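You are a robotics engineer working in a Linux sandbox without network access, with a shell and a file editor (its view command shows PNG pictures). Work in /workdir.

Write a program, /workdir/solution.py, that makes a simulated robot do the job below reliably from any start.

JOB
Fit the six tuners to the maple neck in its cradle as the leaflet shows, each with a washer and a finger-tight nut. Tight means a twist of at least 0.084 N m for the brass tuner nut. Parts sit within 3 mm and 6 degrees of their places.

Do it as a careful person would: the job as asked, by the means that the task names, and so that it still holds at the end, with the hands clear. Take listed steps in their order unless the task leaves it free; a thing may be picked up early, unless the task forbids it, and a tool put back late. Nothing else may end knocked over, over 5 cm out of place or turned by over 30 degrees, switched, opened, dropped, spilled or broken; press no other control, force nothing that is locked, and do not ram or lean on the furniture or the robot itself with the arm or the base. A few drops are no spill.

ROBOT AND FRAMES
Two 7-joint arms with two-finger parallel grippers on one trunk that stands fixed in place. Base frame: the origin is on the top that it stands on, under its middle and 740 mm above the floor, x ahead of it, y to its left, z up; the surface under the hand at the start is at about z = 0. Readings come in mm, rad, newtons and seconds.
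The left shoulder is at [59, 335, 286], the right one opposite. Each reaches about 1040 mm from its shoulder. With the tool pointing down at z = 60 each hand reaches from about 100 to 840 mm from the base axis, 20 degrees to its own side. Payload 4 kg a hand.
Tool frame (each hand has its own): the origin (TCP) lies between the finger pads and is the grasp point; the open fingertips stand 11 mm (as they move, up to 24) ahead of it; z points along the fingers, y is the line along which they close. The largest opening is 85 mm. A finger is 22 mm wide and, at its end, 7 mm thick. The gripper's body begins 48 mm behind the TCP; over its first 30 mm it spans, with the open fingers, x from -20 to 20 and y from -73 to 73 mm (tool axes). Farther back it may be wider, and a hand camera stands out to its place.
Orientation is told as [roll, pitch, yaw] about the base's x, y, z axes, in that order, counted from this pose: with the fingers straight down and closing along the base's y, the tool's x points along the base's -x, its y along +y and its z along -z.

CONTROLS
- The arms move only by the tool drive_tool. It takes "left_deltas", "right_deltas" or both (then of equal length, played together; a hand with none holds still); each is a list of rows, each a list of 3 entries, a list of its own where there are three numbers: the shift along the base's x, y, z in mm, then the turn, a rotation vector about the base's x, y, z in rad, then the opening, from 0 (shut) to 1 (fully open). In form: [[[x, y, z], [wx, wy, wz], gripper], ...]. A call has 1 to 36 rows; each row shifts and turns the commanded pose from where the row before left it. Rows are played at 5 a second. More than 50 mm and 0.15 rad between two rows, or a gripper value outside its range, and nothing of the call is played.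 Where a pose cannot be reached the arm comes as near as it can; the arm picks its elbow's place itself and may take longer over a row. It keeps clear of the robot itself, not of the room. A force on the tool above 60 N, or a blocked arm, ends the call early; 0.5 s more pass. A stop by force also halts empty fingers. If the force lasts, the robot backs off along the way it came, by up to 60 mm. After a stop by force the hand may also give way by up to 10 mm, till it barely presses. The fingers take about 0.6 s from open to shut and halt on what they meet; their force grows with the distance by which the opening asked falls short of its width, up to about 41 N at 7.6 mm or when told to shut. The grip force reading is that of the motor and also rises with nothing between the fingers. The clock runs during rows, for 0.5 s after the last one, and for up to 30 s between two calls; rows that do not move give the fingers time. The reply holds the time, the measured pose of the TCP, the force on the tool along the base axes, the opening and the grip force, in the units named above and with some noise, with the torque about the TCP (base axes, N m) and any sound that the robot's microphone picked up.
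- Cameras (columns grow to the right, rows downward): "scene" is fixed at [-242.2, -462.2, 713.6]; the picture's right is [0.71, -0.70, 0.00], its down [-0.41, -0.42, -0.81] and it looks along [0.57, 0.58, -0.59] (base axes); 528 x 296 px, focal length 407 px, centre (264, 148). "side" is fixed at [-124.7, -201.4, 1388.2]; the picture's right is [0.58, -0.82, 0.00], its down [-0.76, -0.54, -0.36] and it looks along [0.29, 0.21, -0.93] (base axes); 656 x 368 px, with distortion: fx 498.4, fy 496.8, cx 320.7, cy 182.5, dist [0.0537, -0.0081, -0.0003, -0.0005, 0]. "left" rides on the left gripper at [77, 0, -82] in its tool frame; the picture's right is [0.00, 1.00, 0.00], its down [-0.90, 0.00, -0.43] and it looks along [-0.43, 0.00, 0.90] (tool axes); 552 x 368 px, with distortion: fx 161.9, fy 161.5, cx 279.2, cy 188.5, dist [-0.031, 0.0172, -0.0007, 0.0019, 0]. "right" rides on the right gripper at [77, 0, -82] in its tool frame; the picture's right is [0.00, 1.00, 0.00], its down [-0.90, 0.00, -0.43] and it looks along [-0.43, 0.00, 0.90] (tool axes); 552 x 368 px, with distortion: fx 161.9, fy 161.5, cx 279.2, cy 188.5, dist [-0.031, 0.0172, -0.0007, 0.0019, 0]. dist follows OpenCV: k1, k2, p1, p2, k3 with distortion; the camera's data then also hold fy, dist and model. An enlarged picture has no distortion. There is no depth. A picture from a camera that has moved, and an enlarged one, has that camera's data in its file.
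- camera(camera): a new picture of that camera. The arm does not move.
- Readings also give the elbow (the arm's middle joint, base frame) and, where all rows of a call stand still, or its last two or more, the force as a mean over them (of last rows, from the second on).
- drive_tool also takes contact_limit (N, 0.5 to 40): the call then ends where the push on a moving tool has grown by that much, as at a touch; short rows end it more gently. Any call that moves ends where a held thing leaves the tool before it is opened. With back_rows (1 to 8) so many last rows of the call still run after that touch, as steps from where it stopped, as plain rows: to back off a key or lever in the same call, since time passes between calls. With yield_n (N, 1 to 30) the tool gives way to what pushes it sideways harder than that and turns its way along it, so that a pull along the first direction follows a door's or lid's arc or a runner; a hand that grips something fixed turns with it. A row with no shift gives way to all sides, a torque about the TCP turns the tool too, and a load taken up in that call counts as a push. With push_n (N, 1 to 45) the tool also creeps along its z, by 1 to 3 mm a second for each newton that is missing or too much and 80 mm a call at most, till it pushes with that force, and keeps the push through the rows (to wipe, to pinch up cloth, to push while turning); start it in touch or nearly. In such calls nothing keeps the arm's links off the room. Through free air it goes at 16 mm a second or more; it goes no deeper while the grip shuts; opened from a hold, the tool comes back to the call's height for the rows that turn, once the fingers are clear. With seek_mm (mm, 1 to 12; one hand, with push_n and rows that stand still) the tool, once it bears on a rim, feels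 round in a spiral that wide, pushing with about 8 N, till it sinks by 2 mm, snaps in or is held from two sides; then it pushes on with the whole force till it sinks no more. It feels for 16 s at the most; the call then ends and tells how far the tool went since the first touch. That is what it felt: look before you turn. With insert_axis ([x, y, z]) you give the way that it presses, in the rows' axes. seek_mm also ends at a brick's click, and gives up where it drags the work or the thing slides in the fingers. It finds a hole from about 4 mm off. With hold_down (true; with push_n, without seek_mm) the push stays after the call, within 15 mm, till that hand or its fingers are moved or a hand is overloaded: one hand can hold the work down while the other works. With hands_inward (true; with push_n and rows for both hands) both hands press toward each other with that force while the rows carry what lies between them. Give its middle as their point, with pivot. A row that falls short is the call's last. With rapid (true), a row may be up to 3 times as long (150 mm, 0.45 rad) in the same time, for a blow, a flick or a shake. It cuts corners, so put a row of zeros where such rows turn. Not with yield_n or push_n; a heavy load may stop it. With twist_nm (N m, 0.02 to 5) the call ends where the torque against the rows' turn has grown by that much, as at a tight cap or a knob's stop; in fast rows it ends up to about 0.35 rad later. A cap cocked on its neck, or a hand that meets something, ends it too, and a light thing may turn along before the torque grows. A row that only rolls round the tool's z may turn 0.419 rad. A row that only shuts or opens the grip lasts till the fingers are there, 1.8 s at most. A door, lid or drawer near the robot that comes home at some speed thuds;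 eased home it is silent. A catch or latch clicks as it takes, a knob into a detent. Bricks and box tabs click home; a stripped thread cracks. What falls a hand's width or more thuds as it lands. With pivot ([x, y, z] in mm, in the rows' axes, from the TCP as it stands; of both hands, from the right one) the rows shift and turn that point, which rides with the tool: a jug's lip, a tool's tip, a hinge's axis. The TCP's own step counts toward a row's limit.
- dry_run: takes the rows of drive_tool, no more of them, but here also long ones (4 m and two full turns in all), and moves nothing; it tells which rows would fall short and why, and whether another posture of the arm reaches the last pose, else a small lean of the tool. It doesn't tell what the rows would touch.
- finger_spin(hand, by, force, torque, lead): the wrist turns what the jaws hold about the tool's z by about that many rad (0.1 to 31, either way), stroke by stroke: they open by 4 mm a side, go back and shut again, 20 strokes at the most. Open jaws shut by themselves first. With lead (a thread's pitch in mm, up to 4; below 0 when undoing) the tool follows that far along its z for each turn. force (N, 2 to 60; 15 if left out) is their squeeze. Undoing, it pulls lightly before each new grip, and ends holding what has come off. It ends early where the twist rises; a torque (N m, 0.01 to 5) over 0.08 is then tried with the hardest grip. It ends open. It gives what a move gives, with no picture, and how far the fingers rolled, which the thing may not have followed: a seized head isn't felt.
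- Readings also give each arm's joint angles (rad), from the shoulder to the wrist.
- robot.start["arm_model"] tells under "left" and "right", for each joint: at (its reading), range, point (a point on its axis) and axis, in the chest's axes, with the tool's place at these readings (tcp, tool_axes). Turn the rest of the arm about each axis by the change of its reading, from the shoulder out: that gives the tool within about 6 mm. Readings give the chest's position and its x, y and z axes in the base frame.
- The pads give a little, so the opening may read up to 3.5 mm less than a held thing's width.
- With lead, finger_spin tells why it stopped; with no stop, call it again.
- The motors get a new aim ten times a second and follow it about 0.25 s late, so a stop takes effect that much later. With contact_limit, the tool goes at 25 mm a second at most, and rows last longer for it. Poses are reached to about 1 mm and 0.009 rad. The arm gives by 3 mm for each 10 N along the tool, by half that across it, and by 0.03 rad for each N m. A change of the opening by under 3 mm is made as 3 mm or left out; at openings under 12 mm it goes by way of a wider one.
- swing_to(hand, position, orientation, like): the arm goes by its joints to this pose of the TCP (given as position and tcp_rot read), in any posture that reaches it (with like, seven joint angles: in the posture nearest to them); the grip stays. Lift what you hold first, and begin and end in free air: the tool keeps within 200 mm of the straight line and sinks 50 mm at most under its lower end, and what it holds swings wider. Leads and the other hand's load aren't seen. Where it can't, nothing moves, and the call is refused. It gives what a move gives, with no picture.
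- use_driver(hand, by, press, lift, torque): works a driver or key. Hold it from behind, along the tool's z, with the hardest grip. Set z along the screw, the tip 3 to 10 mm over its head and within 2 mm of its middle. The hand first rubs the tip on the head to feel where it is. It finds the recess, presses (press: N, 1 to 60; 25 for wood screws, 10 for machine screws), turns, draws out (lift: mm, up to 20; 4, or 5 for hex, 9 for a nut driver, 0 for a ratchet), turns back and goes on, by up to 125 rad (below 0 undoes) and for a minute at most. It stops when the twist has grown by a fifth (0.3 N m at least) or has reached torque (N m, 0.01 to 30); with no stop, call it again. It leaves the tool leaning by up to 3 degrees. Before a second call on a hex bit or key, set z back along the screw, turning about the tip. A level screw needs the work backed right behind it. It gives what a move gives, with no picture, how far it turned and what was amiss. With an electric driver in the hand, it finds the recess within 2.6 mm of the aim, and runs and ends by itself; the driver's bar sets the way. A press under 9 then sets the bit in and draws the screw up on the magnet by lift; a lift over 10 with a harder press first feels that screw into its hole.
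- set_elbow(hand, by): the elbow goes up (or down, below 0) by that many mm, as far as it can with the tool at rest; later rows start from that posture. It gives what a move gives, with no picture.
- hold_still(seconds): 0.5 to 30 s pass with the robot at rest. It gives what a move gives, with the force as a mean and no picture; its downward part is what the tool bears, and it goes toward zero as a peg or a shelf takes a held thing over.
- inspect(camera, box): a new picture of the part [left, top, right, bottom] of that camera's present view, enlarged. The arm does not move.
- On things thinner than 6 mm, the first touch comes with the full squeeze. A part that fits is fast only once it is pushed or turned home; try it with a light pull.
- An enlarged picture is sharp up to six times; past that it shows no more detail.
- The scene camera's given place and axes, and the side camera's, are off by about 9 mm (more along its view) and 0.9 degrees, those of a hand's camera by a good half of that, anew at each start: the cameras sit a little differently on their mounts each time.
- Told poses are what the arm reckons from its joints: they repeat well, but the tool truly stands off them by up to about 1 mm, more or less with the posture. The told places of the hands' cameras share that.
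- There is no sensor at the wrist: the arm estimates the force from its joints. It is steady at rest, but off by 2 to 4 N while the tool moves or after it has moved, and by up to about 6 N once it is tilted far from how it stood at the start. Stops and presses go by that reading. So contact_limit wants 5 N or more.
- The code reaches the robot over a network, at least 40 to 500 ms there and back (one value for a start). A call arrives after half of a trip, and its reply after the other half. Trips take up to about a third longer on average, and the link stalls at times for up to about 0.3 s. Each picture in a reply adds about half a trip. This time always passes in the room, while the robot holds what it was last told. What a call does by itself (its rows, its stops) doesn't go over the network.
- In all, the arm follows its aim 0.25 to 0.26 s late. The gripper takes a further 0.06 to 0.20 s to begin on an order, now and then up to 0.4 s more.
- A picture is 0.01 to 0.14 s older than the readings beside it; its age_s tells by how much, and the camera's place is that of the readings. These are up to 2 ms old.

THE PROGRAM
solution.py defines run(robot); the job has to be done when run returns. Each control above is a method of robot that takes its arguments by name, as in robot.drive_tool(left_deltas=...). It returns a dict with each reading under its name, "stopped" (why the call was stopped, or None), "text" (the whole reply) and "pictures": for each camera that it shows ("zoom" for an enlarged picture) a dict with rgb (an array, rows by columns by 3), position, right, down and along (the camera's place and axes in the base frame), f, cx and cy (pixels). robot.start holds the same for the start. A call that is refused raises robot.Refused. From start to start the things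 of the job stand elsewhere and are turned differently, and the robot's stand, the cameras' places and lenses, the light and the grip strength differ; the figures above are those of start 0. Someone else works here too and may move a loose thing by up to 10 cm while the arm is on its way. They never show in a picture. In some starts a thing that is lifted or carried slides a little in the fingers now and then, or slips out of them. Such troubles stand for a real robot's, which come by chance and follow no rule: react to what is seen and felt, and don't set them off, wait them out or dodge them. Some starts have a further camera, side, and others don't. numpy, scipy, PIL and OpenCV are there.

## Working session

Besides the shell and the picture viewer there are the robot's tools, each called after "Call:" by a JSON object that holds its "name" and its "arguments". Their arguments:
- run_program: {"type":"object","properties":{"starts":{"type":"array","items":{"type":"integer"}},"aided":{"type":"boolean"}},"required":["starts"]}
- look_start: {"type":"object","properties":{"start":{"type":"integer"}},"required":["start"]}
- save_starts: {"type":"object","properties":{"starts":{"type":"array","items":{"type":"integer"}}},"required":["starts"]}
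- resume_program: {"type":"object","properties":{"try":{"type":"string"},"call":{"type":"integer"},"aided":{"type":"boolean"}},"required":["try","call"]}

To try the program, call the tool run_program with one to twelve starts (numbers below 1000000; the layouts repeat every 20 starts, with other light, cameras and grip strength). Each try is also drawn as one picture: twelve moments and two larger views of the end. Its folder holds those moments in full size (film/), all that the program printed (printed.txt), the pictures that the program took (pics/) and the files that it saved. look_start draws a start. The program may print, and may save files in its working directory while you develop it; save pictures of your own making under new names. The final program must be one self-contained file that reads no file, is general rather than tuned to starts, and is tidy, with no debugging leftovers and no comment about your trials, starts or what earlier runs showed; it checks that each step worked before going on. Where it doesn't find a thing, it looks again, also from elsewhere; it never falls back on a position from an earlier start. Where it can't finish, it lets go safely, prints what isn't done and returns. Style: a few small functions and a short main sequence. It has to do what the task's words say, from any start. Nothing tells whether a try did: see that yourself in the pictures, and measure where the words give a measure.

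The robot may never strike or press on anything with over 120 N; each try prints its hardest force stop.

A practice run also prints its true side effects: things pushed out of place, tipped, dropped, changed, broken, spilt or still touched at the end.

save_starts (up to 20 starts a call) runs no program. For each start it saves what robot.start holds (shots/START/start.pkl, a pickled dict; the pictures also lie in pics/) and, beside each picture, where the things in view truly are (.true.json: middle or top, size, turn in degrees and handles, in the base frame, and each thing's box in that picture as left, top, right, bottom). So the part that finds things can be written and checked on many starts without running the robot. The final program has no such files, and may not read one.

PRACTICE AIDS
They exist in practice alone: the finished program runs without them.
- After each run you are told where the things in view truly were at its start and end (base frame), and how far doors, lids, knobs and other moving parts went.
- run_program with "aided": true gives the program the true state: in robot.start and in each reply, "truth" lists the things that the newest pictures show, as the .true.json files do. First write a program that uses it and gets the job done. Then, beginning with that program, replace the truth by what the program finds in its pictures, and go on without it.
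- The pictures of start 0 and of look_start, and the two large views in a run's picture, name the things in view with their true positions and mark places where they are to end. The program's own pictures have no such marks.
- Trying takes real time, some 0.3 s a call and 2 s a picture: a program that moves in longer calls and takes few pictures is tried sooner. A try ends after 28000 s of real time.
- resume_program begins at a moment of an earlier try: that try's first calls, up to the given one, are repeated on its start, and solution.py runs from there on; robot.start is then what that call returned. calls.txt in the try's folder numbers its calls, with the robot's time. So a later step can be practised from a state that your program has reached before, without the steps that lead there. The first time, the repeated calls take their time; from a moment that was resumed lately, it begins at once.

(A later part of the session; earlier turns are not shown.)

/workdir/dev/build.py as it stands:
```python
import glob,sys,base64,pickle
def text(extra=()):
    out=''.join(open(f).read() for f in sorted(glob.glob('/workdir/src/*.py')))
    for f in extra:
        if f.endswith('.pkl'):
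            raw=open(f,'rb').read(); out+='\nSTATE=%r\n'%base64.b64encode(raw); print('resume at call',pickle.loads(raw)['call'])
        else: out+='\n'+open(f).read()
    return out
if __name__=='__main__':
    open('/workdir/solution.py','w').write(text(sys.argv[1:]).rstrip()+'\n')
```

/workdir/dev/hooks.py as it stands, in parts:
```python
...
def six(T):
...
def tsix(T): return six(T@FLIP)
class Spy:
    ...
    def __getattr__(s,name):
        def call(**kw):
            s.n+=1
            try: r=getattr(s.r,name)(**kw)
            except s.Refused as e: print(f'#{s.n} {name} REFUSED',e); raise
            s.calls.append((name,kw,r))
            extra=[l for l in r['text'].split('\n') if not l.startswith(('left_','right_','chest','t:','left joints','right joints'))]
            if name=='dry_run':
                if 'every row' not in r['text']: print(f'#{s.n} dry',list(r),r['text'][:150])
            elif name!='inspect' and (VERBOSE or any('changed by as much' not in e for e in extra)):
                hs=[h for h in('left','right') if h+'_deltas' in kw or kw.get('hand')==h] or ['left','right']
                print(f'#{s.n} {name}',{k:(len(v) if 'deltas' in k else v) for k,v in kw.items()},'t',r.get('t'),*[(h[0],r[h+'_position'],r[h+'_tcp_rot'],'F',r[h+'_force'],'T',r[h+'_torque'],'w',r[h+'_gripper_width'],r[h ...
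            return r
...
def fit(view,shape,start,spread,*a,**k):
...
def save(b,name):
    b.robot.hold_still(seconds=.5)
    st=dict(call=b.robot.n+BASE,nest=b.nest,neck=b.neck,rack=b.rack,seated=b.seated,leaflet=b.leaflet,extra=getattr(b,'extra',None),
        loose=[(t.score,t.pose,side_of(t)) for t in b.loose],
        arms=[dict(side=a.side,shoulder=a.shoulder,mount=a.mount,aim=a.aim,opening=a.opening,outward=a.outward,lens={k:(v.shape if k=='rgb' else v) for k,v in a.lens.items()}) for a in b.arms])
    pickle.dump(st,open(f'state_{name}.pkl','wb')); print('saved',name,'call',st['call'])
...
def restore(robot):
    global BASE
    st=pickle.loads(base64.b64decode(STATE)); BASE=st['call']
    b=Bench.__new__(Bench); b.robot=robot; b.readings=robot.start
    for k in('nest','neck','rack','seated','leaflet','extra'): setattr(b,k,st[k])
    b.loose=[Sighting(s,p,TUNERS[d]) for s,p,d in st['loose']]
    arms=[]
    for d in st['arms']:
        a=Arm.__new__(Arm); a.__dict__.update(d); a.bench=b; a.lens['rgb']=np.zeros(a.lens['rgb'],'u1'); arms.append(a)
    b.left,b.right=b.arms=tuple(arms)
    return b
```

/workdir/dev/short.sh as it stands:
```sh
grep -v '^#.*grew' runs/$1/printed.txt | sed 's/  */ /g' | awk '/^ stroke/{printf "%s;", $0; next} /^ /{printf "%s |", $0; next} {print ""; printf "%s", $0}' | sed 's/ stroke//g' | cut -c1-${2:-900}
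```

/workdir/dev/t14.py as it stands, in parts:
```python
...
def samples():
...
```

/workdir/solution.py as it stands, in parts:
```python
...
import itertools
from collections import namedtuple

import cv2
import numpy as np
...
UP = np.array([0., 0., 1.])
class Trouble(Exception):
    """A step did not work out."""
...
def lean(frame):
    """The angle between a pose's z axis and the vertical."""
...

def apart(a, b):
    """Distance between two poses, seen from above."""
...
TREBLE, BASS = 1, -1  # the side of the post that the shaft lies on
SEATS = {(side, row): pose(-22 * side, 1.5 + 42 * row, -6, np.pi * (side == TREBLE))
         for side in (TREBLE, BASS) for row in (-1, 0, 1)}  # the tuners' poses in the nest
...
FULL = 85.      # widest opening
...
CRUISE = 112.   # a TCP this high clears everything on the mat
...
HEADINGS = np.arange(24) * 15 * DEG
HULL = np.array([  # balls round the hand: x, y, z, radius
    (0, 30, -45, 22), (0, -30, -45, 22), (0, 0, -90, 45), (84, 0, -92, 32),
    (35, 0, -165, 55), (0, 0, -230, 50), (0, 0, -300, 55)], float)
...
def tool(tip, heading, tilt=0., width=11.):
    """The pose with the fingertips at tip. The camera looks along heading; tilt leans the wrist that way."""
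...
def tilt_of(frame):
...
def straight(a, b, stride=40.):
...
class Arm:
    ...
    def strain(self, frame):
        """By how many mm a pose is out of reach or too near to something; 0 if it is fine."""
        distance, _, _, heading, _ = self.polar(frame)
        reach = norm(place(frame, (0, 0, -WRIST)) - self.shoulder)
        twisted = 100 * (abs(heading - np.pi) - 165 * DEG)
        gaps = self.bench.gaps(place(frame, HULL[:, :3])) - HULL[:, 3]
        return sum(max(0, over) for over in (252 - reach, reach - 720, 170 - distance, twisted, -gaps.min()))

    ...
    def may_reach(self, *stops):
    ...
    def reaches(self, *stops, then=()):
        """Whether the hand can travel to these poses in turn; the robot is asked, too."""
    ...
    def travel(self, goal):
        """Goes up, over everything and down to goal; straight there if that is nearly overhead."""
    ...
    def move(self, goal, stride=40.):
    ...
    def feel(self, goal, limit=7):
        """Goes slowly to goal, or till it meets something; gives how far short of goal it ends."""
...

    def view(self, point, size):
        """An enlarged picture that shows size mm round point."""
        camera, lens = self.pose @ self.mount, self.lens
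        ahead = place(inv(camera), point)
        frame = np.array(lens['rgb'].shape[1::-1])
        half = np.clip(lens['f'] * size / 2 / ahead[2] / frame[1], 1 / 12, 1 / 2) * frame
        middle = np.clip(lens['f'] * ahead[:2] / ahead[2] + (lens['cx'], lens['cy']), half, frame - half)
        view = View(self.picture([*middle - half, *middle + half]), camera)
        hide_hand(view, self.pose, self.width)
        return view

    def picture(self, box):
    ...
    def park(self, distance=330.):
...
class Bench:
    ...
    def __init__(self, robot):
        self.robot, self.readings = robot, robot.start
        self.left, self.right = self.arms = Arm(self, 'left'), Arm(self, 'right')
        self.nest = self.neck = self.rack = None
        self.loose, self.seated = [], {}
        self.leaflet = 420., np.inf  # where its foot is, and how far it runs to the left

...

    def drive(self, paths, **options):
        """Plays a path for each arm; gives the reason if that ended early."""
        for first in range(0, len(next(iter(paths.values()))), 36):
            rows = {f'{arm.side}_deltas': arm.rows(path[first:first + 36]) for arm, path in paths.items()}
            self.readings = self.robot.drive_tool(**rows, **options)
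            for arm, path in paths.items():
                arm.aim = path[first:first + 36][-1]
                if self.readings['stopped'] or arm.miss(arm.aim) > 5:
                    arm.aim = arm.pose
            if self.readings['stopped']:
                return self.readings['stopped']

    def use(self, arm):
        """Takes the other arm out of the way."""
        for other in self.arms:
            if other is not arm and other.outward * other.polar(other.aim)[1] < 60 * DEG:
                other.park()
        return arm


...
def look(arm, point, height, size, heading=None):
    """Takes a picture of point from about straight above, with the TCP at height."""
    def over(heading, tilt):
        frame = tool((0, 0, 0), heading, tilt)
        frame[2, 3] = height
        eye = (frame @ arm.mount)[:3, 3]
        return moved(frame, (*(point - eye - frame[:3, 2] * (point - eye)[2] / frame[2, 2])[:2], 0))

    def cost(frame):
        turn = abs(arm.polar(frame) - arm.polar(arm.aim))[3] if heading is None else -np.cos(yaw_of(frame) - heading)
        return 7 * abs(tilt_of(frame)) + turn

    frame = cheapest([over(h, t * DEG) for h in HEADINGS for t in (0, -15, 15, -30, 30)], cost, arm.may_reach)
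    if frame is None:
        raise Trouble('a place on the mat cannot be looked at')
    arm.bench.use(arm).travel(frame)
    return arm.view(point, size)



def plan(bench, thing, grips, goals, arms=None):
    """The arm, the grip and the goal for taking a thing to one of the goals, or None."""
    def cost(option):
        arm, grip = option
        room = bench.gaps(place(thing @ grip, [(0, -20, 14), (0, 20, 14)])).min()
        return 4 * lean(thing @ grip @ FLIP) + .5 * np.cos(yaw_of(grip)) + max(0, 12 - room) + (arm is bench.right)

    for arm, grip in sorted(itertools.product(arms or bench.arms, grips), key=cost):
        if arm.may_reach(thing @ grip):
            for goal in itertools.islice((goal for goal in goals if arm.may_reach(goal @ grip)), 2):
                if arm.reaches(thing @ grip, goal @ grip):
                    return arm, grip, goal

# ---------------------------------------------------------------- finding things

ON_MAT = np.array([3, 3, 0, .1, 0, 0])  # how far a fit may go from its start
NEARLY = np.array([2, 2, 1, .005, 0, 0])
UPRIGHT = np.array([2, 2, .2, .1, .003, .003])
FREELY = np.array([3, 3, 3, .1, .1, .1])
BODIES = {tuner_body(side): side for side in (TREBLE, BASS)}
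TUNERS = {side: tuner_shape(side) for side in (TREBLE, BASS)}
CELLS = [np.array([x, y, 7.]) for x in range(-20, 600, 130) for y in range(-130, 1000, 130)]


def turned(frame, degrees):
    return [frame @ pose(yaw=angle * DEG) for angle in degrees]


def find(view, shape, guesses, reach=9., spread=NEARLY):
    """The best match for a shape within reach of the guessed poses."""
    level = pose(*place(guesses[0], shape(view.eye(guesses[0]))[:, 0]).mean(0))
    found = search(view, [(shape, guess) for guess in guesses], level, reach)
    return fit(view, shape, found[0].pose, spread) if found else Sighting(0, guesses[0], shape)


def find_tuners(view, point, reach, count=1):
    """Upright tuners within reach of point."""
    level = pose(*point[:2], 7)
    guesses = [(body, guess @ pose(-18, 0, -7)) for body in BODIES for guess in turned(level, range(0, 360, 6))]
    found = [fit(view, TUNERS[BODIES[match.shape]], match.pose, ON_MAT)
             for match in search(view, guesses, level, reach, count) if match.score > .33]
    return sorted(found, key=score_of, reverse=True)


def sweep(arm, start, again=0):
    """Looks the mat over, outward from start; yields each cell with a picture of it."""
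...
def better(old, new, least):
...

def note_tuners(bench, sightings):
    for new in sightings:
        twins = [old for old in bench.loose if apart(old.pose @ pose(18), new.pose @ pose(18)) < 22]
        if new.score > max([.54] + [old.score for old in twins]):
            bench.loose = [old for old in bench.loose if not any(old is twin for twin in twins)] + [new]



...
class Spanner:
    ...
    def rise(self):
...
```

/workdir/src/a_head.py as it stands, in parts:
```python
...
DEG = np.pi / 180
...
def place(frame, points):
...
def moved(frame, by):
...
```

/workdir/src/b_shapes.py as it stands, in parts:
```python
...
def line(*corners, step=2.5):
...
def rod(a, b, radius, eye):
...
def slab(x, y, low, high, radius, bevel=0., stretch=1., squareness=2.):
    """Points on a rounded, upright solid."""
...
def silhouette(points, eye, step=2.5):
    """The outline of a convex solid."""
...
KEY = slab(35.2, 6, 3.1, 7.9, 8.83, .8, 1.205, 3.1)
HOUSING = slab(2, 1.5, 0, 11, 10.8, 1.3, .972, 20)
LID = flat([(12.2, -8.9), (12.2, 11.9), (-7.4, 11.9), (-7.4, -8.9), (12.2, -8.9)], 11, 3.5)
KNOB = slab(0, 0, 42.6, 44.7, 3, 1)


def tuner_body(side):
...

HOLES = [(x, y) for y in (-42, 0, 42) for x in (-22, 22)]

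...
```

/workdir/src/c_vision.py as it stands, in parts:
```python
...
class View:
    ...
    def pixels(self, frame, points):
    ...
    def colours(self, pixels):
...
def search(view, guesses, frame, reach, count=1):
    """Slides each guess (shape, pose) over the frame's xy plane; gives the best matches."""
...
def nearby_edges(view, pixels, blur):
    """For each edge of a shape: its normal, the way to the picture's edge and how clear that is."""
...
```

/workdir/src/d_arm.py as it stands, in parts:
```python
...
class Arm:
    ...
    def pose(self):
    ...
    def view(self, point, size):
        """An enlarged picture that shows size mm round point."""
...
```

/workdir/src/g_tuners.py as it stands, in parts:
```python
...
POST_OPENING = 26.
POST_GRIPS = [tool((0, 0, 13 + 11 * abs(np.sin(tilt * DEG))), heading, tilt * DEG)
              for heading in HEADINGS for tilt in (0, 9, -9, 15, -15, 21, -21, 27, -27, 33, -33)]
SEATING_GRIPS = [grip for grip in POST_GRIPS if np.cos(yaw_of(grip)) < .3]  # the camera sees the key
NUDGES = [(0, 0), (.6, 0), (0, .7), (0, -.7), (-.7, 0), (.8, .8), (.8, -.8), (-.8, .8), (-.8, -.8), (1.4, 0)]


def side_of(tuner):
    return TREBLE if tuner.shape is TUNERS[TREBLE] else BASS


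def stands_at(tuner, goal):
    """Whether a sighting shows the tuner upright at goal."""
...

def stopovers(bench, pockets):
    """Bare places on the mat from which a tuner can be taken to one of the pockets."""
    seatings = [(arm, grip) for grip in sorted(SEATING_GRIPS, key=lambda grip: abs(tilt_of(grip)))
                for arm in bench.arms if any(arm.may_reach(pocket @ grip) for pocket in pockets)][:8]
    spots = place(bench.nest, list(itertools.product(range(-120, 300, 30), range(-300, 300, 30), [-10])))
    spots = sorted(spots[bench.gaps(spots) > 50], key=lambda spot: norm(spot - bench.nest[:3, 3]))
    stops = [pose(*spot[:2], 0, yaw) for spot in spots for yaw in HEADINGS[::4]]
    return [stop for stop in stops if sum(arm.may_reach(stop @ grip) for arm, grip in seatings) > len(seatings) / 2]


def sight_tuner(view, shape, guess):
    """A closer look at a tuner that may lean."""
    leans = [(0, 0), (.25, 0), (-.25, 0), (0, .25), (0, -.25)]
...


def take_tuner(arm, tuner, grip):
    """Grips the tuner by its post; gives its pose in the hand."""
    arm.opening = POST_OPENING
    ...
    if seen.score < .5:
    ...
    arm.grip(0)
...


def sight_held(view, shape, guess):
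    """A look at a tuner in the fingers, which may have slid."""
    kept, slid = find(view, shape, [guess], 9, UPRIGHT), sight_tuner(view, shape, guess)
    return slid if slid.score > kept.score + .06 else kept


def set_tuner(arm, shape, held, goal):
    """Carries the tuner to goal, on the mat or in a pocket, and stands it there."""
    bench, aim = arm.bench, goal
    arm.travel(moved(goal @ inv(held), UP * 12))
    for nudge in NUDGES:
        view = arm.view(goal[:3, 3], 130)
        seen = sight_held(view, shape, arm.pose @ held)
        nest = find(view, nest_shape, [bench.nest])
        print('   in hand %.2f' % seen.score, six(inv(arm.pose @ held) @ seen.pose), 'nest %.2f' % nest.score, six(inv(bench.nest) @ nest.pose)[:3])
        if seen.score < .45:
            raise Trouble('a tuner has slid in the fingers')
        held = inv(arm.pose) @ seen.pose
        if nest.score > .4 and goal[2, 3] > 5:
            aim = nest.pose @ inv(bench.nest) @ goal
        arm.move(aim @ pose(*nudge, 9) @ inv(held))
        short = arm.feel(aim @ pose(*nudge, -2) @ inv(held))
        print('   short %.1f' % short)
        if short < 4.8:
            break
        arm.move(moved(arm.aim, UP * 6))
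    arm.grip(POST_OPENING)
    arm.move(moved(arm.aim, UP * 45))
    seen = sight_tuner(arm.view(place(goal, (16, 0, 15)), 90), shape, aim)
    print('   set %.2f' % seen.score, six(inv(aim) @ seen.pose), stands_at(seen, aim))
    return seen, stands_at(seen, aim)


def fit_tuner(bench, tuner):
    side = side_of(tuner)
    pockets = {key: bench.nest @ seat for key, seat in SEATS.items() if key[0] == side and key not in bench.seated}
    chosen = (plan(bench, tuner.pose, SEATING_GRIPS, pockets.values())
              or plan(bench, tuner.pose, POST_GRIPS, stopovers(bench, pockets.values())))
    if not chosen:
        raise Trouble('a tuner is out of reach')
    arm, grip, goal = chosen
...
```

View /workdir/view/a.png

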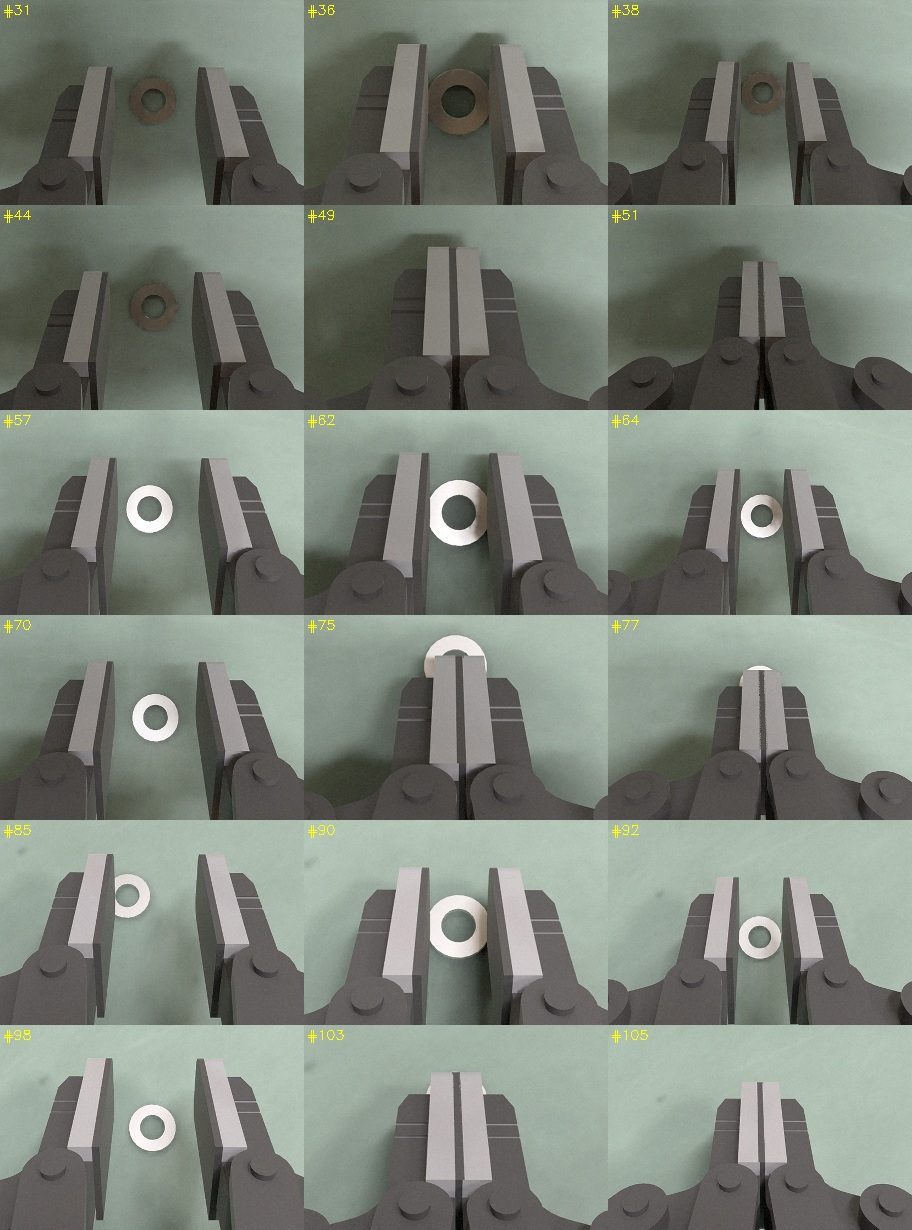

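```bash
cd /workdir
python3 - <<'E'
import re
for f in ('d_arm','g_tuners','h_neck','i_rings'):
    p=f'/workdir/src/{f}.py'; L=open(p).read().split('\n')
    L=[l+'  #D' if l.strip().startswith('print(') and not l.endswith('#D') else l for l in L]
    open(p,'w').write('\n'.join(L))
p='/workdir/src/b_shapes.py'; s=open(p).read()
s=s.replace('''HOLES = [''','''def fallen_shape(side, face):
    """The key, the glints on the rods, and the side of the housing at y = face, if that is up."""
    def shape(eye):
        eye = eye * [1, side, 1]
        edges = [silhouette(KEY, eye, 3), rod((0, 0, 13), (0, 0, 22), 1.9, eye),
                 rod((0, 0, 23), (0, 0, 33), 3.7, eye), rod((0, 0, 34), (0, 0, 43), 1.7, eye)]
        if face:
            edges += [rod((14, 6, 5.6), (26, 6, 5.6), 1.3, eye),
                      line(*[(x, face, z) for x, z in ((-7.8, .8), (12, .8), (12, 10.2), (-7.8, 10.2), (-7.8, .8))])]
        else:
            edges += [line((13, -4, .8), (13, -8.5, .8), (13, -8.5, 10.2), (13, 11.5, 10.2), step=2)]
        return np.concatenate(edges) * [1, side, 1]
    return shape


def resting(side, pitch, roll, twist):
    """The pose of a tuner that has come to rest at these angles, in degrees, with its middle over the origin."""
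    frame = pose(pitch=pitch * DEG, roll=side * roll * DEG) @ pose(yaw=side * twist * DEG)
    lowest = place(frame, np.concatenate([KEY, HOUSING, KNOB]) * [1, side, 1])[:, 2].min()
    return moved(frame, -np.r_[place(frame, MIDDLE)[:2], lowest])


HOLES = [''').replace('''KNOB = slab(0, 0, 42.6, 44.7, 3, 1)
''','''KNOB = slab(0, 0, 42.6, 44.7, 3, 1)
MIDDLE = 16, 0, 15
''')
open(p,'w').write(s)
E
cd dev; cat > t16.py <<'E'
from t14 import *
FALLEN=[(fallen_shape(side,face),resting(side,*angles)) for side in(1,-1) for face,angles in((12,(0,90,0)),(12,(0,100,0)),(-9,(0,-90,-6.5)),(-9,(0,-107,-4)),(0,(-90,0,0)),(0,(-100,0,0)))]
def iso(view,s):
    px=view.pixels(s.pose,s.shape(view.eye(s.pose))); n,o,w=nearby_edges(view,px,1.)
    return np.linalg.eigvals(np.linalg.solve(n.T@n,(n.T*w)@n)).real.min()
def key(view,s):
    side=1 if [x for x in FALLEN[:6] if x[0] is s.shape] else -1
    c=view.colours(view.pixels(s.pose,KEY[::8]*.6*[1,side,1]+.4*np.array([35.2,6*side,5.5]))[None]).mean((0,1))
    return (c-np.median(view.image,(0,1))).min()
for i,(s,v,c,t) in enumerate(samples()):
    level=pose(c[0]+5,c[1]-7,10); out=[]
    for grp in ([0,1,2,3,6,7,8,9],[4,5,10,11]):
        g=[(FALLEN[k][0],pose(c[0]+5,c[1]-7,0,a*DEG)@FALLEN[k][1]) for k in grp for a in range(0,360,6)]
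        m=search(v,g,level,95,4)
        f=[fit(v,x.shape,x.pose,np.array([3,3,3,.1,.1,.1]),1.5) for x in m]
        out.append(' '.join(('*' if norm(place(y.pose,MIDDLE)[:2]-c[:2])<12 else ' ')+'%2.0f/%2.0f/%2.0f/%3.0f'%(100*x.score,100*y.score,100*iso(v,y),100*key(v,y)) for x,y in zip(m,f)))
    print('%2d %3d'%(c[2],t['tilt']),' |'.join(out))
E
python3 t16.py | cut -c1-180
```

```text
 7 107 *51/64/49/ 27  47/48/30/-97  45/39/26/-96  45/48/21/-93 | 50/54/40/-18  49/46/24/-12  49/50/32/-15  48/50/27/ -7
26  90  38/43/34/  3  37/37/33/-12  30/30/13/-20  29/20/21/ 19 |*68/69/63/ 50 *57/35/28/ 49  46/40/41/-29  38/27/12/-32
11 100 *64/67/56/ 31  41/52/29/ 46  39/21/ 4/-54  38/40/35/-15 | 56/54/48/ 21  36/33/29/-30  35/21/15/-14  32/12/ 5/ -1
11  90 *66/68/60/ 35  55/34/31/-63  49/22/16/-26  48/35/17/-77 | 54/41/40/-67  54/57/54/ 37  52/35/21/-13  44/29/19/-40
13  90 *71/69/62/ 33  49/44/41/-15  44/51/28/ 33 *34/39/33/ -8 | 47/45/45/ -8  44/40/36/-23  39/24/21/-27  32/25/22/ 17
29  81  48/35/21/-70  48/31/22/-32  47/32/28/-11  45/29/18/-65 |*55/62/61/ 33  53/29/20/ -3  52/38/27/ -4  48/44/35/ 47
 7 107 *62/57/52/ 38  49/35/14/-110  43/41/13/-115  39/25/11/-27 | 59/52/47/ 43  46/38/29/-23  40/38/ 7/  9  39/28/ 4/ 11
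11 100 *60/63/47/ 25  41/53/29/ 25  33/33/30/ -2  24/18/17/ -9 | 44/33/33/-18  27/18/ 5/-17  27/25/14/-14  27/23/13/ -9
11  90 *73/64/55/ 44  50/40/26/-81  49/24/17/-55  49/44/39/-52 | 54/44/44/ 48  53/26/16/ -1  53/29/19/  2  52/40/33/-15
 7 107 *71/76/69/ 30  45/52/33/ 31  41/44/33/-23  39/19/13/-41 | 55/63/57/ 47  41/24/ 8/-29  35/22/ 6/-57  33/18/ 5/-55
```

```bash
cd /workdir; python3 - <<'E'
def sub(f,*pairs):
    p=f'/workdir/src/{f}.py'; s=open(p).read()
    for a,b in pairs:
        assert s.count(a)==1,(f,a,s.count(a)); s=s.replace(a,b)
    open(p,'w').write(s)
sub('d_arm',('''        gaps = self.bench.gaps(place(frame, HULL[:, :3])) - HULL[:, 3]
''','''        balls = place(frame, HULL[:, :3])
        gaps = np.minimum(self.bench.gaps(balls), balls[:, 2]) - HULL[:, 3]
'''),
('''    def view(self, point, size):''','''    def rise(self, by):
        self.move(moved(self.aim, UP * by))

    def view(self, point, size):'''))
sub('e_bench',('''            if self.readings['stopped']:
                return self.readings['stopped']
''','''            stopped = self.readings['stopped']
            if stopped and 'left the tool' in stopped:
                raise Trouble('a part slipped out of the fingers')
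            if stopped:
                return stopped
'''),
('''    def drive(self, paths''','''    def bare_spots(self, near):
        """Bare places on the left part of the mat, the nearest first."""
        spots = place(self.nest, list(itertools.product(range(-210, 300, 30), range(-90, 420, 30), [-10])))
        spots = spots[(self.gaps(spots) > 50) & (spots[:, 0] > 0) & (spots[:, 1] < 900)] * [1, 1, 0]
        return sorted(spots, key=lambda spot: norm(spot - near))

    def drive(self, paths'''),
('''    return arm.view(point, size)



''','''    return arm.view(point, size)


'''),
('''                    return arm, grip, goal
''','''                    return arm, grip, goal


def put_down(arm):
    """Sets what the hand holds on the bare mat."""
    grip = moved(arm.aim, -arm.aim[:3, 3] + UP * 10)
    goals = (pose(*spot, yaw) @ grip for spot in arm.bench.bare_spots(arm.aim[:3, 3]) for yaw in HEADINGS[::6])
    goal = next((goal for goal in goals if arm.reaches(moved(goal, UP * 25))), None)
    if goal is not None:
        arm.travel(moved(goal, UP * 65))
        arm.feel(goal)


def let_go(bench):
    """Empties and raises both hands."""
    for arm in bench.arms:
        with suppress(Trouble):
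            if arm.opening == 0 and 2 < arm.width < 30:
                put_down(arm)
        arm.grip(min(max(arm.opening, arm.width + 10), FULL))
        arm.drive(straight(arm.aim, moved(arm.aim, UP * max(0, CRUISE - arm.aim[2, 3]))))


def succeeds(step, bench, *details):
    """Tries a step; if there is trouble, it says so and frees the hands."""
    try:
        step(bench, *details)
        return True
    except Trouble as trouble:
        print(f'Setback: {trouble}.')
        print('#', bench.robot.n, bench.readings['t'])  #D
        let_go(bench)
        return False
'''))
sub('a_head',('from collections import namedtuple\n','from collections import namedtuple\nfrom contextlib import suppress\n'))
sub('f_find',('''def note_tuners(bench, sightings):''','''def hunt(bench, near, spot, is_new):
    """Looks for a lost part, outward from near. spot gives the matches round a point in a picture."""
    arm = bench.left
    arm.opening = FULL
    cells = [np.array([x, y, 0]) + (*near[:2], 10) for x in range(-780, 781, 130) for y in range(-780, 781, 130)]
    cells = [cell for cell in cells if -90 < cell[0] < bench.leaflet[0] + 110 and norm((cell - arm.shoulder)[:2]) < 740]
    for heading, cell in itertools.product((None, 2.), sorted(cells, key=lambda cell: norm(cell[:2] - near[:2]))):
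        with suppress(Trouble):
            for rough in filter(is_new, spot(look(arm, cell, 200, 240, heading), cell, 95, .45)):
                point = middle_of(rough)
                close = list(filter(is_new, spot(look(arm, point, 110, 110), point, 15, .55)))
                print('   hunt %.2f' % rough.score, six(rough.pose), [(round(c.score, 2), six(c.pose)) for c in close[:1]])  #D
                if close:
                    return close[0]
    raise Trouble('a part is lost')


def middle_of(sighting):
    return place(sighting.pose, sighting.shape(np.array([50., 60., 200.]))[:, 0].mean(0))


def note_tuners(bench, sightings):'''))
s=open('/workdir/src/g_tuners.py').read()
a=s.index('def stopovers'); b=s.index('def sight_tuner'); c=s.index('def take_tuner')
head=s[:a].replace('''NUDGES =''','''RESTS = (12, 0, 90, 0), (12, 0, 100, 0), (-9, 0, -90, -6.5), (-9, 0, -107, -4), (0, -90, 0, 0), (0, -100, 0, 0)
FALLEN = [(fallen_shape(side, face), resting(side, *angles)) for side in (TREBLE, BASS) for face, *angles in RESTS]
NUDGES =''')
new=head+s[b:c]+'''def sight_held(view, shape, guess):
    """A look at a tuner in the fingers, which may have slid."""
    kept, slid = find(view, shape, [guess], 9, UPRIGHT), sight_tuner(view, shape, guess)
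    return slid if slid.score > kept.score + .06 else kept


def spot_tuners(view, point, reach, least):
    """Tuners near point, standing or fallen, on the mat or on something."""
    found, standing = [], [(body, resting(side, 0, 0, 0)) for body, side in BODIES.items()]
    for rests, floor in itertools.product((standing, FALLEN[:4] + FALLEN[6:10], FALLEN[4:6] + FALLEN[10:]), (0, 15)):
        level = pose(*point[:2], floor)
        guesses = [(shape, guess @ rest) for shape, rest in rests for guess in turned(level, range(0, 360, 6))]
        for match in search(view, guesses, moved(level, UP * 10), reach, 3):
            if match.shape not in BODIES:
                found.append(fit(view, match.shape, match.pose, FREELY))
            elif floor:
                found.append(sight_tuner(view, TUNERS[BODIES[match.shape]], match.pose))
            else:
                seen = fit(view, TUNERS[BODIES[match.shape]], match.pose, ON_MAT)
                found.append(seen._replace(score=seen.score + .06))
    best = []
    for seen in sorted(found, key=score_of, reverse=True):
        if seen.score > least and all(norm(middle_of(seen) - middle_of(other)) > 25 for other in best):
            best.append(seen)
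    return best


def count_tuners(bench, near):
    """Checks which pockets are filled, and looks for the tuners that are missing."""
    def is_new(seen):
        known = [tuner.pose for tuner in bench.loose] + list(bench.seated.values())
        return all(apart(seen.pose @ pose(*MIDDLE), tuner @ pose(*MIDDLE)) > 18 for tuner in known)

    bench.left.opening = FULL
    view = look(bench.left, bench.nest[:3, 3], 130, 170)
    nest = find(view, nest_shape, [bench.nest], 9, ON_MAT)
    if nest.score > .4:
        bench.nest = nest.pose
    bench.seated = {key: pocket for key, pocket in pockets(bench).items()
                    if stands_at(sight_tuner(view, TUNERS[key[0]], pocket), pocket)}
    print('count: nest %.2f' % nest.score, list(bench.seated), len(bench.loose))  #D
    while len(bench.seated) + len(bench.loose) < 6:
        tuner = hunt(bench, near, spot_tuners, is_new)
        filled = {key: pocket for key, pocket in pockets(bench).items()
                  if tuner.shape is TUNERS[key[0]] and stands_at(tuner, pocket)}
        bench.seated.update(filled)
        bench.loose += [] if filled else [tuner]


def pockets(bench):
    return {key: bench.nest @ seat for key, seat in SEATS.items()}


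def take_tuner(arm, tuner, grip):
    """Grips the tuner by its post; gives its pose in the hand."""
    arm.opening = POST_OPENING
    arm.bench.use(arm).travel(moved(tuner.pose @ grip, UP * 45))
    on_mat = abs(tuner.pose[2, 3]) + lean(tuner.pose) < .01
    seen = find(arm.view(place(tuner.pose, MIDDLE), 90), tuner.shape, [tuner.pose], 12, ON_MAT if on_mat else NEARLY)
    print('   pick %.2f' % seen.score, six(inv(tuner.pose) @ seen.pose))  #D
    if seen.score < (.5 if on_mat else .35):
        raise Trouble('a tuner is not where it was')
    goal = seen.pose @ grip
    arm.move(moved(goal, UP * 36))
    if arm.drive(straight(arm.aim, goal, 4 if on_mat else 1.4), contact_limit=10) and arm.pose[2, 3] > goal[2, 3] + 5:
        raise Trouble('the fingers met something beside a tuner')
    held = inv(arm.pose) @ seen.pose
    arm.grip(0)
    print('   width', arm.width)  #D
    if not 3.5 < arm.width < 11:
        raise Trouble('the fingers missed a tuner')
    return held


def seat_tuner(arm, shape, held, pocket):
    """Carries the tuner to its pocket and lowers it in."""
    bench, aim = arm.bench, pocket
    arm.travel(moved(pocket @ inv(held), UP * 12))
    for nudge in NUDGES:
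        view = arm.view(pocket[:3, 3], 130)
        seen = sight_held(view, shape, arm.pose @ held)
        nest = find(view, nest_shape, [bench.nest])
        print('   in hand %.2f' % seen.score, six(inv(arm.pose @ held) @ seen.pose), 'nest %.2f' % nest.score, six(inv(bench.nest) @ nest.pose)[:3])  #D
        if seen.score < .45:
            raise Trouble('a tuner has slid in the fingers')
        held = inv(arm.pose) @ seen.pose
        if nest.score > .4:
            aim = nest.pose @ inv(bench.nest) @ pocket
        arm.move(aim @ pose(*nudge, 9) @ inv(held))
        short = arm.feel(aim @ pose(*nudge, -2) @ inv(held))
        print('   short %.1f' % short)  #D
        if short < 4.8:
            break
        arm.rise(6)
    else:
        raise Trouble('a tuner does not go into its pocket')
    arm.grip(POST_OPENING)
    arm.rise(45)
    seen = sight_tuner(arm.view(place(pocket, MIDDLE), 90), shape, aim)
    print('   set %.2f' % seen.score, six(inv(aim) @ seen.pose))  #D
    if not stands_at(seen, aim):
        raise Trouble('a tuner does not stand in its pocket')


def restand(bench, tuner, grips, goals):
    """Stands the tuner at one of the goals on the mat."""
    chosen = plan(bench, tuner.pose, grips, goals)
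    if not chosen:
        raise Trouble('a tuner is out of reach')
    arm, grip, goal = chosen
    print('restand', six(tuner.pose), arm.side, tsix(tuner.pose @ grip), '->', tsix(goal @ grip))  #D
    aim = goal @ inv(take_tuner(arm, tuner, grip))
    arm.travel(moved(aim, UP * 12))
    print('   short %.1f' % arm.feel(moved(aim, UP * -6)))  #D
    arm.feel(moved(aim, UP * -6))  #F
    arm.grip(POST_OPENING)
    arm.rise(45)


def set_upright(bench, tuner):
    """Takes a fallen tuner across its post, and tips it up till it drops onto its base."""
    post = tuner.pose[:3, 2]
    bearing = np.arctan2(post[1], post[0])
    grips = [inv(tuner.pose) @ tool(place(tuner.pose, (0, 0, 16 + 11 * np.cos(tilt))) + UP * (11 * np.sin(tilt) - 7),
                                    bearing + np.pi * (way < 0), way * tilt)
             for tilt in np.arange(0, 61, 10) * DEG for way in (1, -1)]
    tipped = pose(pitch=15 * DEG - lean(tuner.pose)) @ pose(yaw=-bearing) @ tuner.pose
    tipped[:3, 3] = UP * 3
    spots = bench.bare_spots(tuner.pose[:3, 3])
    restand(bench, tuner, grips, [pose(*spot, bearing + yaw) @ tipped for spot in spots[::2] for yaw in HEADINGS[::2]])


def stopovers(bench, goals):
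    """Places on the mat from which a tuner can be taken to one of the goals."""
    seatings = [(arm, grip) for grip in sorted(SEATING_GRIPS, key=lambda grip: abs(tilt_of(grip)))
                for arm in bench.arms if any(arm.may_reach(goal @ grip) for goal in goals)][:8]
    stops = [pose(*spot, yaw) for spot in bench.bare_spots(bench.nest[:3, 3])[:60] for yaw in HEADINGS[::4]]
    return [stop for stop in stops if sum(arm.may_reach(stop @ grip) for arm, grip in seatings) > len(seatings) / 2]


def fit_tuner(bench, tuner):
    """Takes the tuner to a pocket, or else to where it can be gripped better."""
    if tuner.shape not in TUNERS.values():
        return set_upright(bench, tuner)
    free = {key: pocket for key, pocket in pockets(bench).items()
            if tuner.shape is TUNERS[key[0]] and key not in bench.seated}
    chosen = plan(bench, tuner.pose, SEATING_GRIPS, free.values())
    if not chosen:
        return restand(bench, tuner, POST_GRIPS, stopovers(bench, free.values()))
    arm, grip, pocket = chosen
    print('tuner', six(tuner.pose)[:4], arm.side, tsix(grip)[3:5], six(pocket)[:4])  #D
    seat_tuner(arm, tuner.shape, take_tuner(arm, tuner, grip), pocket)
    bench.seated.update({key: pocket for key in free if free[key] is pocket})


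def fit_tuners(bench):
    count_tuners(bench, bench.nest[:3, 3])
    for _ in range(18):
        if len(bench.seated) == 6:
            return
        bench.loose.sort(key=lambda tuner: (tuner.shape in TUNERS.values(), apart(tuner.pose, bench.nest)))
        succeeds(fit_tuner, bench, bench.loose.pop(0))
        if len(bench.seated) + len(bench.loose) < 6 or not bench.loose:
            count_tuners(bench, bench.latest.aim[:3, 3])
    raise Trouble('a tuner cannot be brought into its pocket')
'''
new=new.replace('''def side_of(tuner):
    return TREBLE if tuner.shape is TUNERS[TREBLE] else BASS


''','')
open('/workdir/src/g_tuners.py','w').write(new)
sub('e_bench',('''        self.nest = self.neck = self.rack = None
''','''        self.latest = self.left  # the arm that was last put to work
        self.nest = self.neck = self.rack = None
'''),('''                other.park()
        return arm''','''                other.park()
        self.latest = arm
        return arm'''))
E
cat > dev/build.py <<'E'
import glob,sys,base64,pickle
def text(extra=(),final=False):
    out=''.join(open(f).read() for f in sorted(glob.glob('/workdir/src/*.py')))
    keep,drop=('  #F','  #D') if final else ('  #D','  #F')
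    out='\n'.join(l[:-4] if l.endswith(keep) else l for l in out.split('\n') if not l.endswith(drop))
    for f in extra:
        if f.endswith('.pkl'):
            raw=open(f,'rb').read(); out+='\nSTATE=%r\n'%base64.b64encode(raw); print('resume at call',pickle.loads(raw)['call'])
        else: out+='\n'+open(f).read()
    return out
if __name__=='__main__':
    open('/workdir/solution.py','w').write((text(final=True) if sys.argv[1:]==['final'] else text(sys.argv[1:])).rstrip()+'\n')
E
python3 - <<'E'
p='/workdir/dev/hooks.py'; s=open(p).read()
s=s.replace("side_of(t)) for t in b.loose]","1 if t.shape is TUNERS[1] else -1) for t in b.loose]").replace("b.left,b.right=b.arms=tuple(arms)","b.left,b.right=b.arms=tuple(arms); b.latest=b.left")
open(p,'w').write(s)
E
cat > dev/e9.py <<'E'
def main(robot):
    b=restore(robot); b.loose=[]
    fit_tuners(b)
    save(b,'tuners')
E
python3 dev/build.py dev/hooks.py runs/025_start7/state_dropped.pkl dev/e9.py; python3 -m pyflakes solution.py 2>&1 | head
```

```text
resume at call 132
python3.13: No module named pyflakes
```

Call:
{"name": "resume_program", "arguments": {"try": "025_start7", "call": 132, "aided": true}}

```text
start 7: the program ran to its end; ended at 949 s after 260 calls; force stops 0; side effects: none; picture: runs/027_start7/film.png
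truly, at the start (base frame, mm): fretted maple neck middle [471.0, -26.0, 15.0], turned -89.0 degrees; bass side tuner middle [376.0, 180.0, 22.0], turned 4.0 degrees; tuner washer middle [340.0, 61.0, 21.0], turned -90.0 degrees; bass side tuner middle [118.0, 232.0, 22.0], turned 117.0 degrees; tuner washer middle [340.0, 21.0, 21.0], turned -90.0 degrees; bass side tuner middle [430.0, 475.0, 22.0], turned 11.0 degrees; tuner washer middle [340.0, -19.0, 21.0], turned -90.0 degrees; treble side tuner middle [210.0, 396.0, 22.0], turned -174.0 degrees; tuner washer middle [340.0, -59.0, 21.0], turned -90.0 degrees; treble side tuner middle [386.0, 324.0, 22.0], turned 104.0 degrees; tuner washer middle [340.0, -99.0, 21.0], turned -90.0 degrees; treble side tuner middle [272.0, 511.0, 22.0], turned 0.0 degrees; tuner washer middle [340.0, -139.0, 21.0], turned -90.0 degrees; brass tuner nut middle [382.0, 61.0, 23.0], turned -90.0 degrees; brass tuner nut middle [382.0, 21.0, 23.0], turned -90.0 degrees; brass tuner nut middle [382.0, -19.0, 23.0], turned -90.0 degrees
truly, at the end (base frame, mm): fretted maple neck middle [471.0, -26.0, 15.0], turned -89.0 degrees; bass side tuner middle [296.0, 243.0, 36.0], turned -90.0 degrees; tuner washer middle [340.0, 61.0, 21.0], turned -90.0 degrees; bass side tuner middle [296.0, 201.0, 36.0], turned -90.0 degrees; tuner washer middle [340.0, 21.0, 21.0], turned -90.0 degrees; bass side tuner middle [296.0, 286.0, 36.0], turned -90.0 degrees; tuner washer middle [340.0, -19.0, 21.0], turned -90.0 degrees; treble side tuner middle [218.0, 243.0, 36.0], turned -90.0 degrees; tuner washer middle [340.0, -59.0, 21.0], turned -90.0 degrees; treble side tuner middle [218.0, 201.0, 36.0], turned -90.0 degrees; tuner washer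 middle [340.0, -99.0, 21.0], turned -90.0 degrees; treble side tuner middle [217.0, 285.0, 36.0], turned -90.0 degrees; tuner washer middle [340.0, -139.0, 21.0], turned -90.0 degrees; brass tuner nut middle [382.0, 61.0, 23.0], turned -90.0 degrees; brass tuner nut middle [382.0, 21.0, 23.0], turned -90.0 degrees; brass tuner nut middle [382.0, -19.0, 23.0], turned -90.0 degrees
 0.017 ra
#137 dry ['stopped', 'text', 'right hand would fall short', 'truth', 'pictures'] right hand would fall short: row 11, 12, 13, 14, 15, 16, 17, 18, 19, 20, 21 (row 11: the arm would meet the robot's body; short by 8.0 mm and 0.017 ra
tuner [ 134.38  237.2     0.   -153.38] right [-105.   -0.] [277.72 203.96  14.    -0.03]
   pick 0.63 [-0.63  0.39  0.    0.36  0.    0.  ]
   width 8.7
   in hand 0.63 [-0.01  0.09  0.06 -0.02 -0.06 -0.04] nest 0.74 [1.36 2.04 0.57]
   short 1.7
   set 0.63 [-0.23  0.64  1.64 -0.97  0.47  0.28]
tuner [360.98 326.49   0.    33.8 ] left [180.   9.] [233.72 203.98  14.   179.97]
   pick 0.66 [-0.01  0.74  0.    0.24  0.    0.  ]
   width 9.1
   in hand 0.75 [-0.47 -1.12 -0.69  4.54  1.18 -1.02] nest 0.62 [ 0.2   1.01 -0.54]
   short 2.8
   set 0.77 [-0.58  0.15  1.17  0.23 -0.4  -0.14]
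tuner [215.54 378.28   0.    96.06] left [-135.   21.] [233.74 245.98  14.   179.97]
   pick 0.63 [0.86 0.98 0.   0.02 0.   0.  ]
   width 8.7
   in hand 0.67 [-0.85 -0.66 -2.11 -0.5   1.18 -1.24] nest 0.76 [0.41 0.7  0.43]
   short 0.5
   set 0.65 [-0.26  0.81 -0.13  0.1  -0.26  0.43]
tuner [375.5  156.37   0.   -29.18] left [180.  -9.] [277.74 245.96  14.    -0.03]
   pick 0.73 [1.19 0.95 0.   0.2  0.   0.  ]
   width 9.1
   in hand 0.62 [-0.16 -0.29 -0.11 -0.31  0.02 -0.13] nest 0.65 [ 1.1   1.12 -0.23]
   short 7.0
   in hand 0.60 [-0.01  0.02 -0.06  0.04  0.01 -0.02] nest 0.64 [ 0.87  1.03 -0.03]
   short 8.0
   in hand 0.62 [-0.05  0.01 -0.04 -0.12  0.01 -0.07] nest 0.65 [ 0.86  1.02 -0.09]
   short 7.5
   in hand 0.60 [-0.92  0.8   1.41 -0.04  3.74  2.37] nest 0.64 [ 1.22  0.82 -0.03]
   short 8.7
   in hand 0.61 [ 0.02 -0.78  0.04  0.17  0.27 -2.56] nest 0.63 [ 0.98  0.9  -0.21]
   short 3.6
   set 0.74 [-0.49 -0.03  0.73 -0.36 -0.17  0.37]
tuner [ 462.05  458.63    0.   -163.5 ] left [165.  -9.] [277.76 287.96  14.    -0.03]
   pick 0.60 [-0.15 -0.05  0.    0.    0.    0.  ]
   width 8.7
   in hand 0.60 [-0.16  0.08 -0.2   0.47  0.01  0.03] nest 0.57 [ 0.91  1.   -0.1 ]
   short 2.4
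   set 0.70 [-0.5  -0.48  0.13  0.39 -0.22 -0.42]
tuner [ 308.61  549.98    0.   -114.33] left [-165.   15.] [233.76 287.98  14.   179.97]
   pick 0.66 [0.07 1.24 0.   0.13 0.   0.  ]
   width 8.7
   in hand 0.68 [-0.71 -0.44  0.16  0.39 -0.15  0.02] nest 0.62 [0.23 0.64 0.4 ]
   short 2.0
   set 0.64 [-0.17  0.19  0.46 -0.48 -0.04  0.11]
count: nest 0.73 [(1, -1), (1, 0), (1, 1), (-1, -1), (-1, 0), (-1, 1)] 0
saved tuners call 392
real 340 calls 260
```

```bash
cd /workdir; sed -i "s/print(f'#{s.n} dry',list(r),r\['text'\]\[:150\])/print(f'#{s.n} dry',r['text'].split('(row')[-1][:60])/" dev/hooks.py; sh dev/short.sh 027_start7 1500 | head -14
```

```text
UNWIND [1.061, 0.766, -0.836, 1.515, 0.602, 1.133, -1.593] [-1.382, 0.468, 0.031, 1.503, -0.019, 1.171, 0.024] 0.5521689369305172 |
count: nest 0.78 [] 0 hunt 0.63 [ 133.13 239.44 5.14 -150.49 1.27 -2.7 ] [(np.float64(0.73), array([ 134.38, 237.2 , 0. , -153.38, 0. , 0. ]))] | hunt 0.60 [356.44 128.85 13.57 172.92 1.05 94.95] [(np.float64(0.58), array([358.3 , 129.98, 13.31, 174.68, -6.11, 84.22]))] | hunt 0.69 [215.05 377.94 0. 96.24 0. 0. ] [(np.float64(0.64), array([215.54, 378.28, 0. , 96.06, 0. , 0. ]))] | hunt 0.71 [360.44 326.64 0. 34.34 0. 0. ] [(np.float64(0.67), array([360.98, 326.49, 0. , 33.8 , 0. , 0. ]))] | hunt 0.55 [358.73 128.45 23.48 -19.94 -85.45 -77.07] [] | hunt 0.52 [451.64 121.42 7.12 -36.23 -83.41 125.92] [] |
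UNWIND [-2.723, -0.967, -1.861, 1.676, -0.972, 1.272, -1.808]
#77 drive_tool {'left_deltas': 17} t 533.3 ('l', [352.5, 599.3, 166.3], [0.005, 0.005, -0.92], 'F', [0.5, -0.4, -0.9], 'T', [0.24, -0.03, 0.17], 'w', 85.1, 0.0) ['left hand out of reach, approached as far as the arm can: row 8 (row 8: joint 1 at its end (1 is at the shoulder); short by 12.0 mm and 0.035 rad)'] [-1.415, 0.473, -0.03, 1.496, 0.017, 1.178, -0.012] 0.7345029862109128 | hunt 0.47 [ 461.74 455.5 5.98 -165.45 1.41 1.61] [(np.float64(0.78), array([ 462.05, 458.63, 0. , -163.5 , 0. , 0. ]))] | hunt 0.52 [450.93 122.89 7.08 -32.82 -82.88 122.57] [] | hunt 0.65 [ 308.54 549.74 0. -114.23 0. 0. ] [(np.float64(0.72), array([ 308.61, 549.98, 0. , -114.33, 0. , 0. ]))] |
restand [358.3 129.98 13.31 174.68 -6.11 84.22] left [361.08 156.7 33.02 -95.94 -0. 0. ] -> [381.7 163.07 35.1 54.06 69.25 0. ] pick 0.44 [-0.45 -0.2 2.77 0.12 0. -0. ] | width 9.1 | short 9.9 |
count: nest 0.79 [] 5 hunt 0.71 [375.05 156.28 0. -29.39 0. 0. ] [(np.float64(0.64), array([375.5 , 156.37, 0. , -29.18, 0. , 0. ]))] |
#132 dry ['stopped', 'text', 'right hand would fall short', 'truth', 'pictures'] right hand would fall short: row 11, 12, 13, 14 (row 11: the arm would meet the robot's body; short by 13.0 mm and 0.017 rad; another posture of the a
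#133 dry ['stopped', 'text', 'right hand would fall short', 'truth', 'pictures'] right hand would fall short: row 11, 12, 13, 14 (row 11: the arm would meet the robot's body; short by 13.0 mm and 0.017 rad; another posture of the a
#134 dry ['stopped', 'text', 'right hand would fall short', 'truth', 'pictures'] right hand would fall short: row 11, 12, 13, 14 (row 11: the arm would meet the robot's body; short by 13.0 mm and 0.017 rad; another posture of the a
#135 dry ['stopped', 'text', 'right hand would fall short', 'truth', 'pictures'] right hand would fall short: row 11, 12, 13, 14, 15 (row 11: the arm would meet the robot's body; short by 13.0 mm and 0.017 rad; another posture of t
#136 dry ['stopped', 'text', 'right hand would fall short', 'truth', 'pictures'] right hand would fall short: row 11, 12, 13, 14, 15, 16, 17, 18, 19, 20, 21 (row 11: the arm would meet the robot's body; short by 8.0 mm and 0.017 ra
#137 dry ['stopped', 'text', 'right hand would fall short', 'truth', 'pictures'] right hand would fall short: row 11, 12, 13, 14, 15, 16, 17, 18, 19, 20, 21 (row 11: the arm would meet the robot's body; short by 8.0 mm and 0.017 ra
tuner [ 134.38 237.2 0. -153.38] right [-105. -0.] [277.72 203.96 14. -0.03] pick 0.63 [-0.63 0.39 0. 0.36 0. 0. ] | width 8.7 | in hand 0.63 [-0.01 0.09 0.06 -0.02 -0.06 -0.04] nest 0.74 [1.36 2.04 0.57] | short 1.7 | set 0.63 [-0.23 0.64 1.64 -0.97 0.47 0.28] |
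```

```bash
cd /workdir; sh dev/short.sh 013_start3 700 | tail -6; python3 - <<'E'
import cv2,numpy as np
a=cv2.imread('/workdir/start0/pics/000_side.png'); b=cv2.imread('/workdir/start0/pics/000_scene.png')
print(a.shape,b.shape)
a=cv2.resize(a,(1100,int(1100*a.shape[0]/a.shape[1]))); b=cv2.resize(b,(1100,int(1100*b.shape[0]/b.shape[1])))
cv2.imwrite('/workdir/view/a.png',np.vstack([a,b]))
E
```

```text
down [-0.26 -0.42 20.06 -0.01 0.15 -0.17]
in hand 0.89 [-0.05 -0. 0.03 0.04 -0.04 0.32]
down [-0. -0.43 0.07 0.04 0.11 0.1 ]
set 0.72 [ 0.02 -0.39 -0.21 -0.04 0.28 0.09]
saved neck call 180
real 187 calls 180
(368, 656, 3) (296, 528, 3)
```

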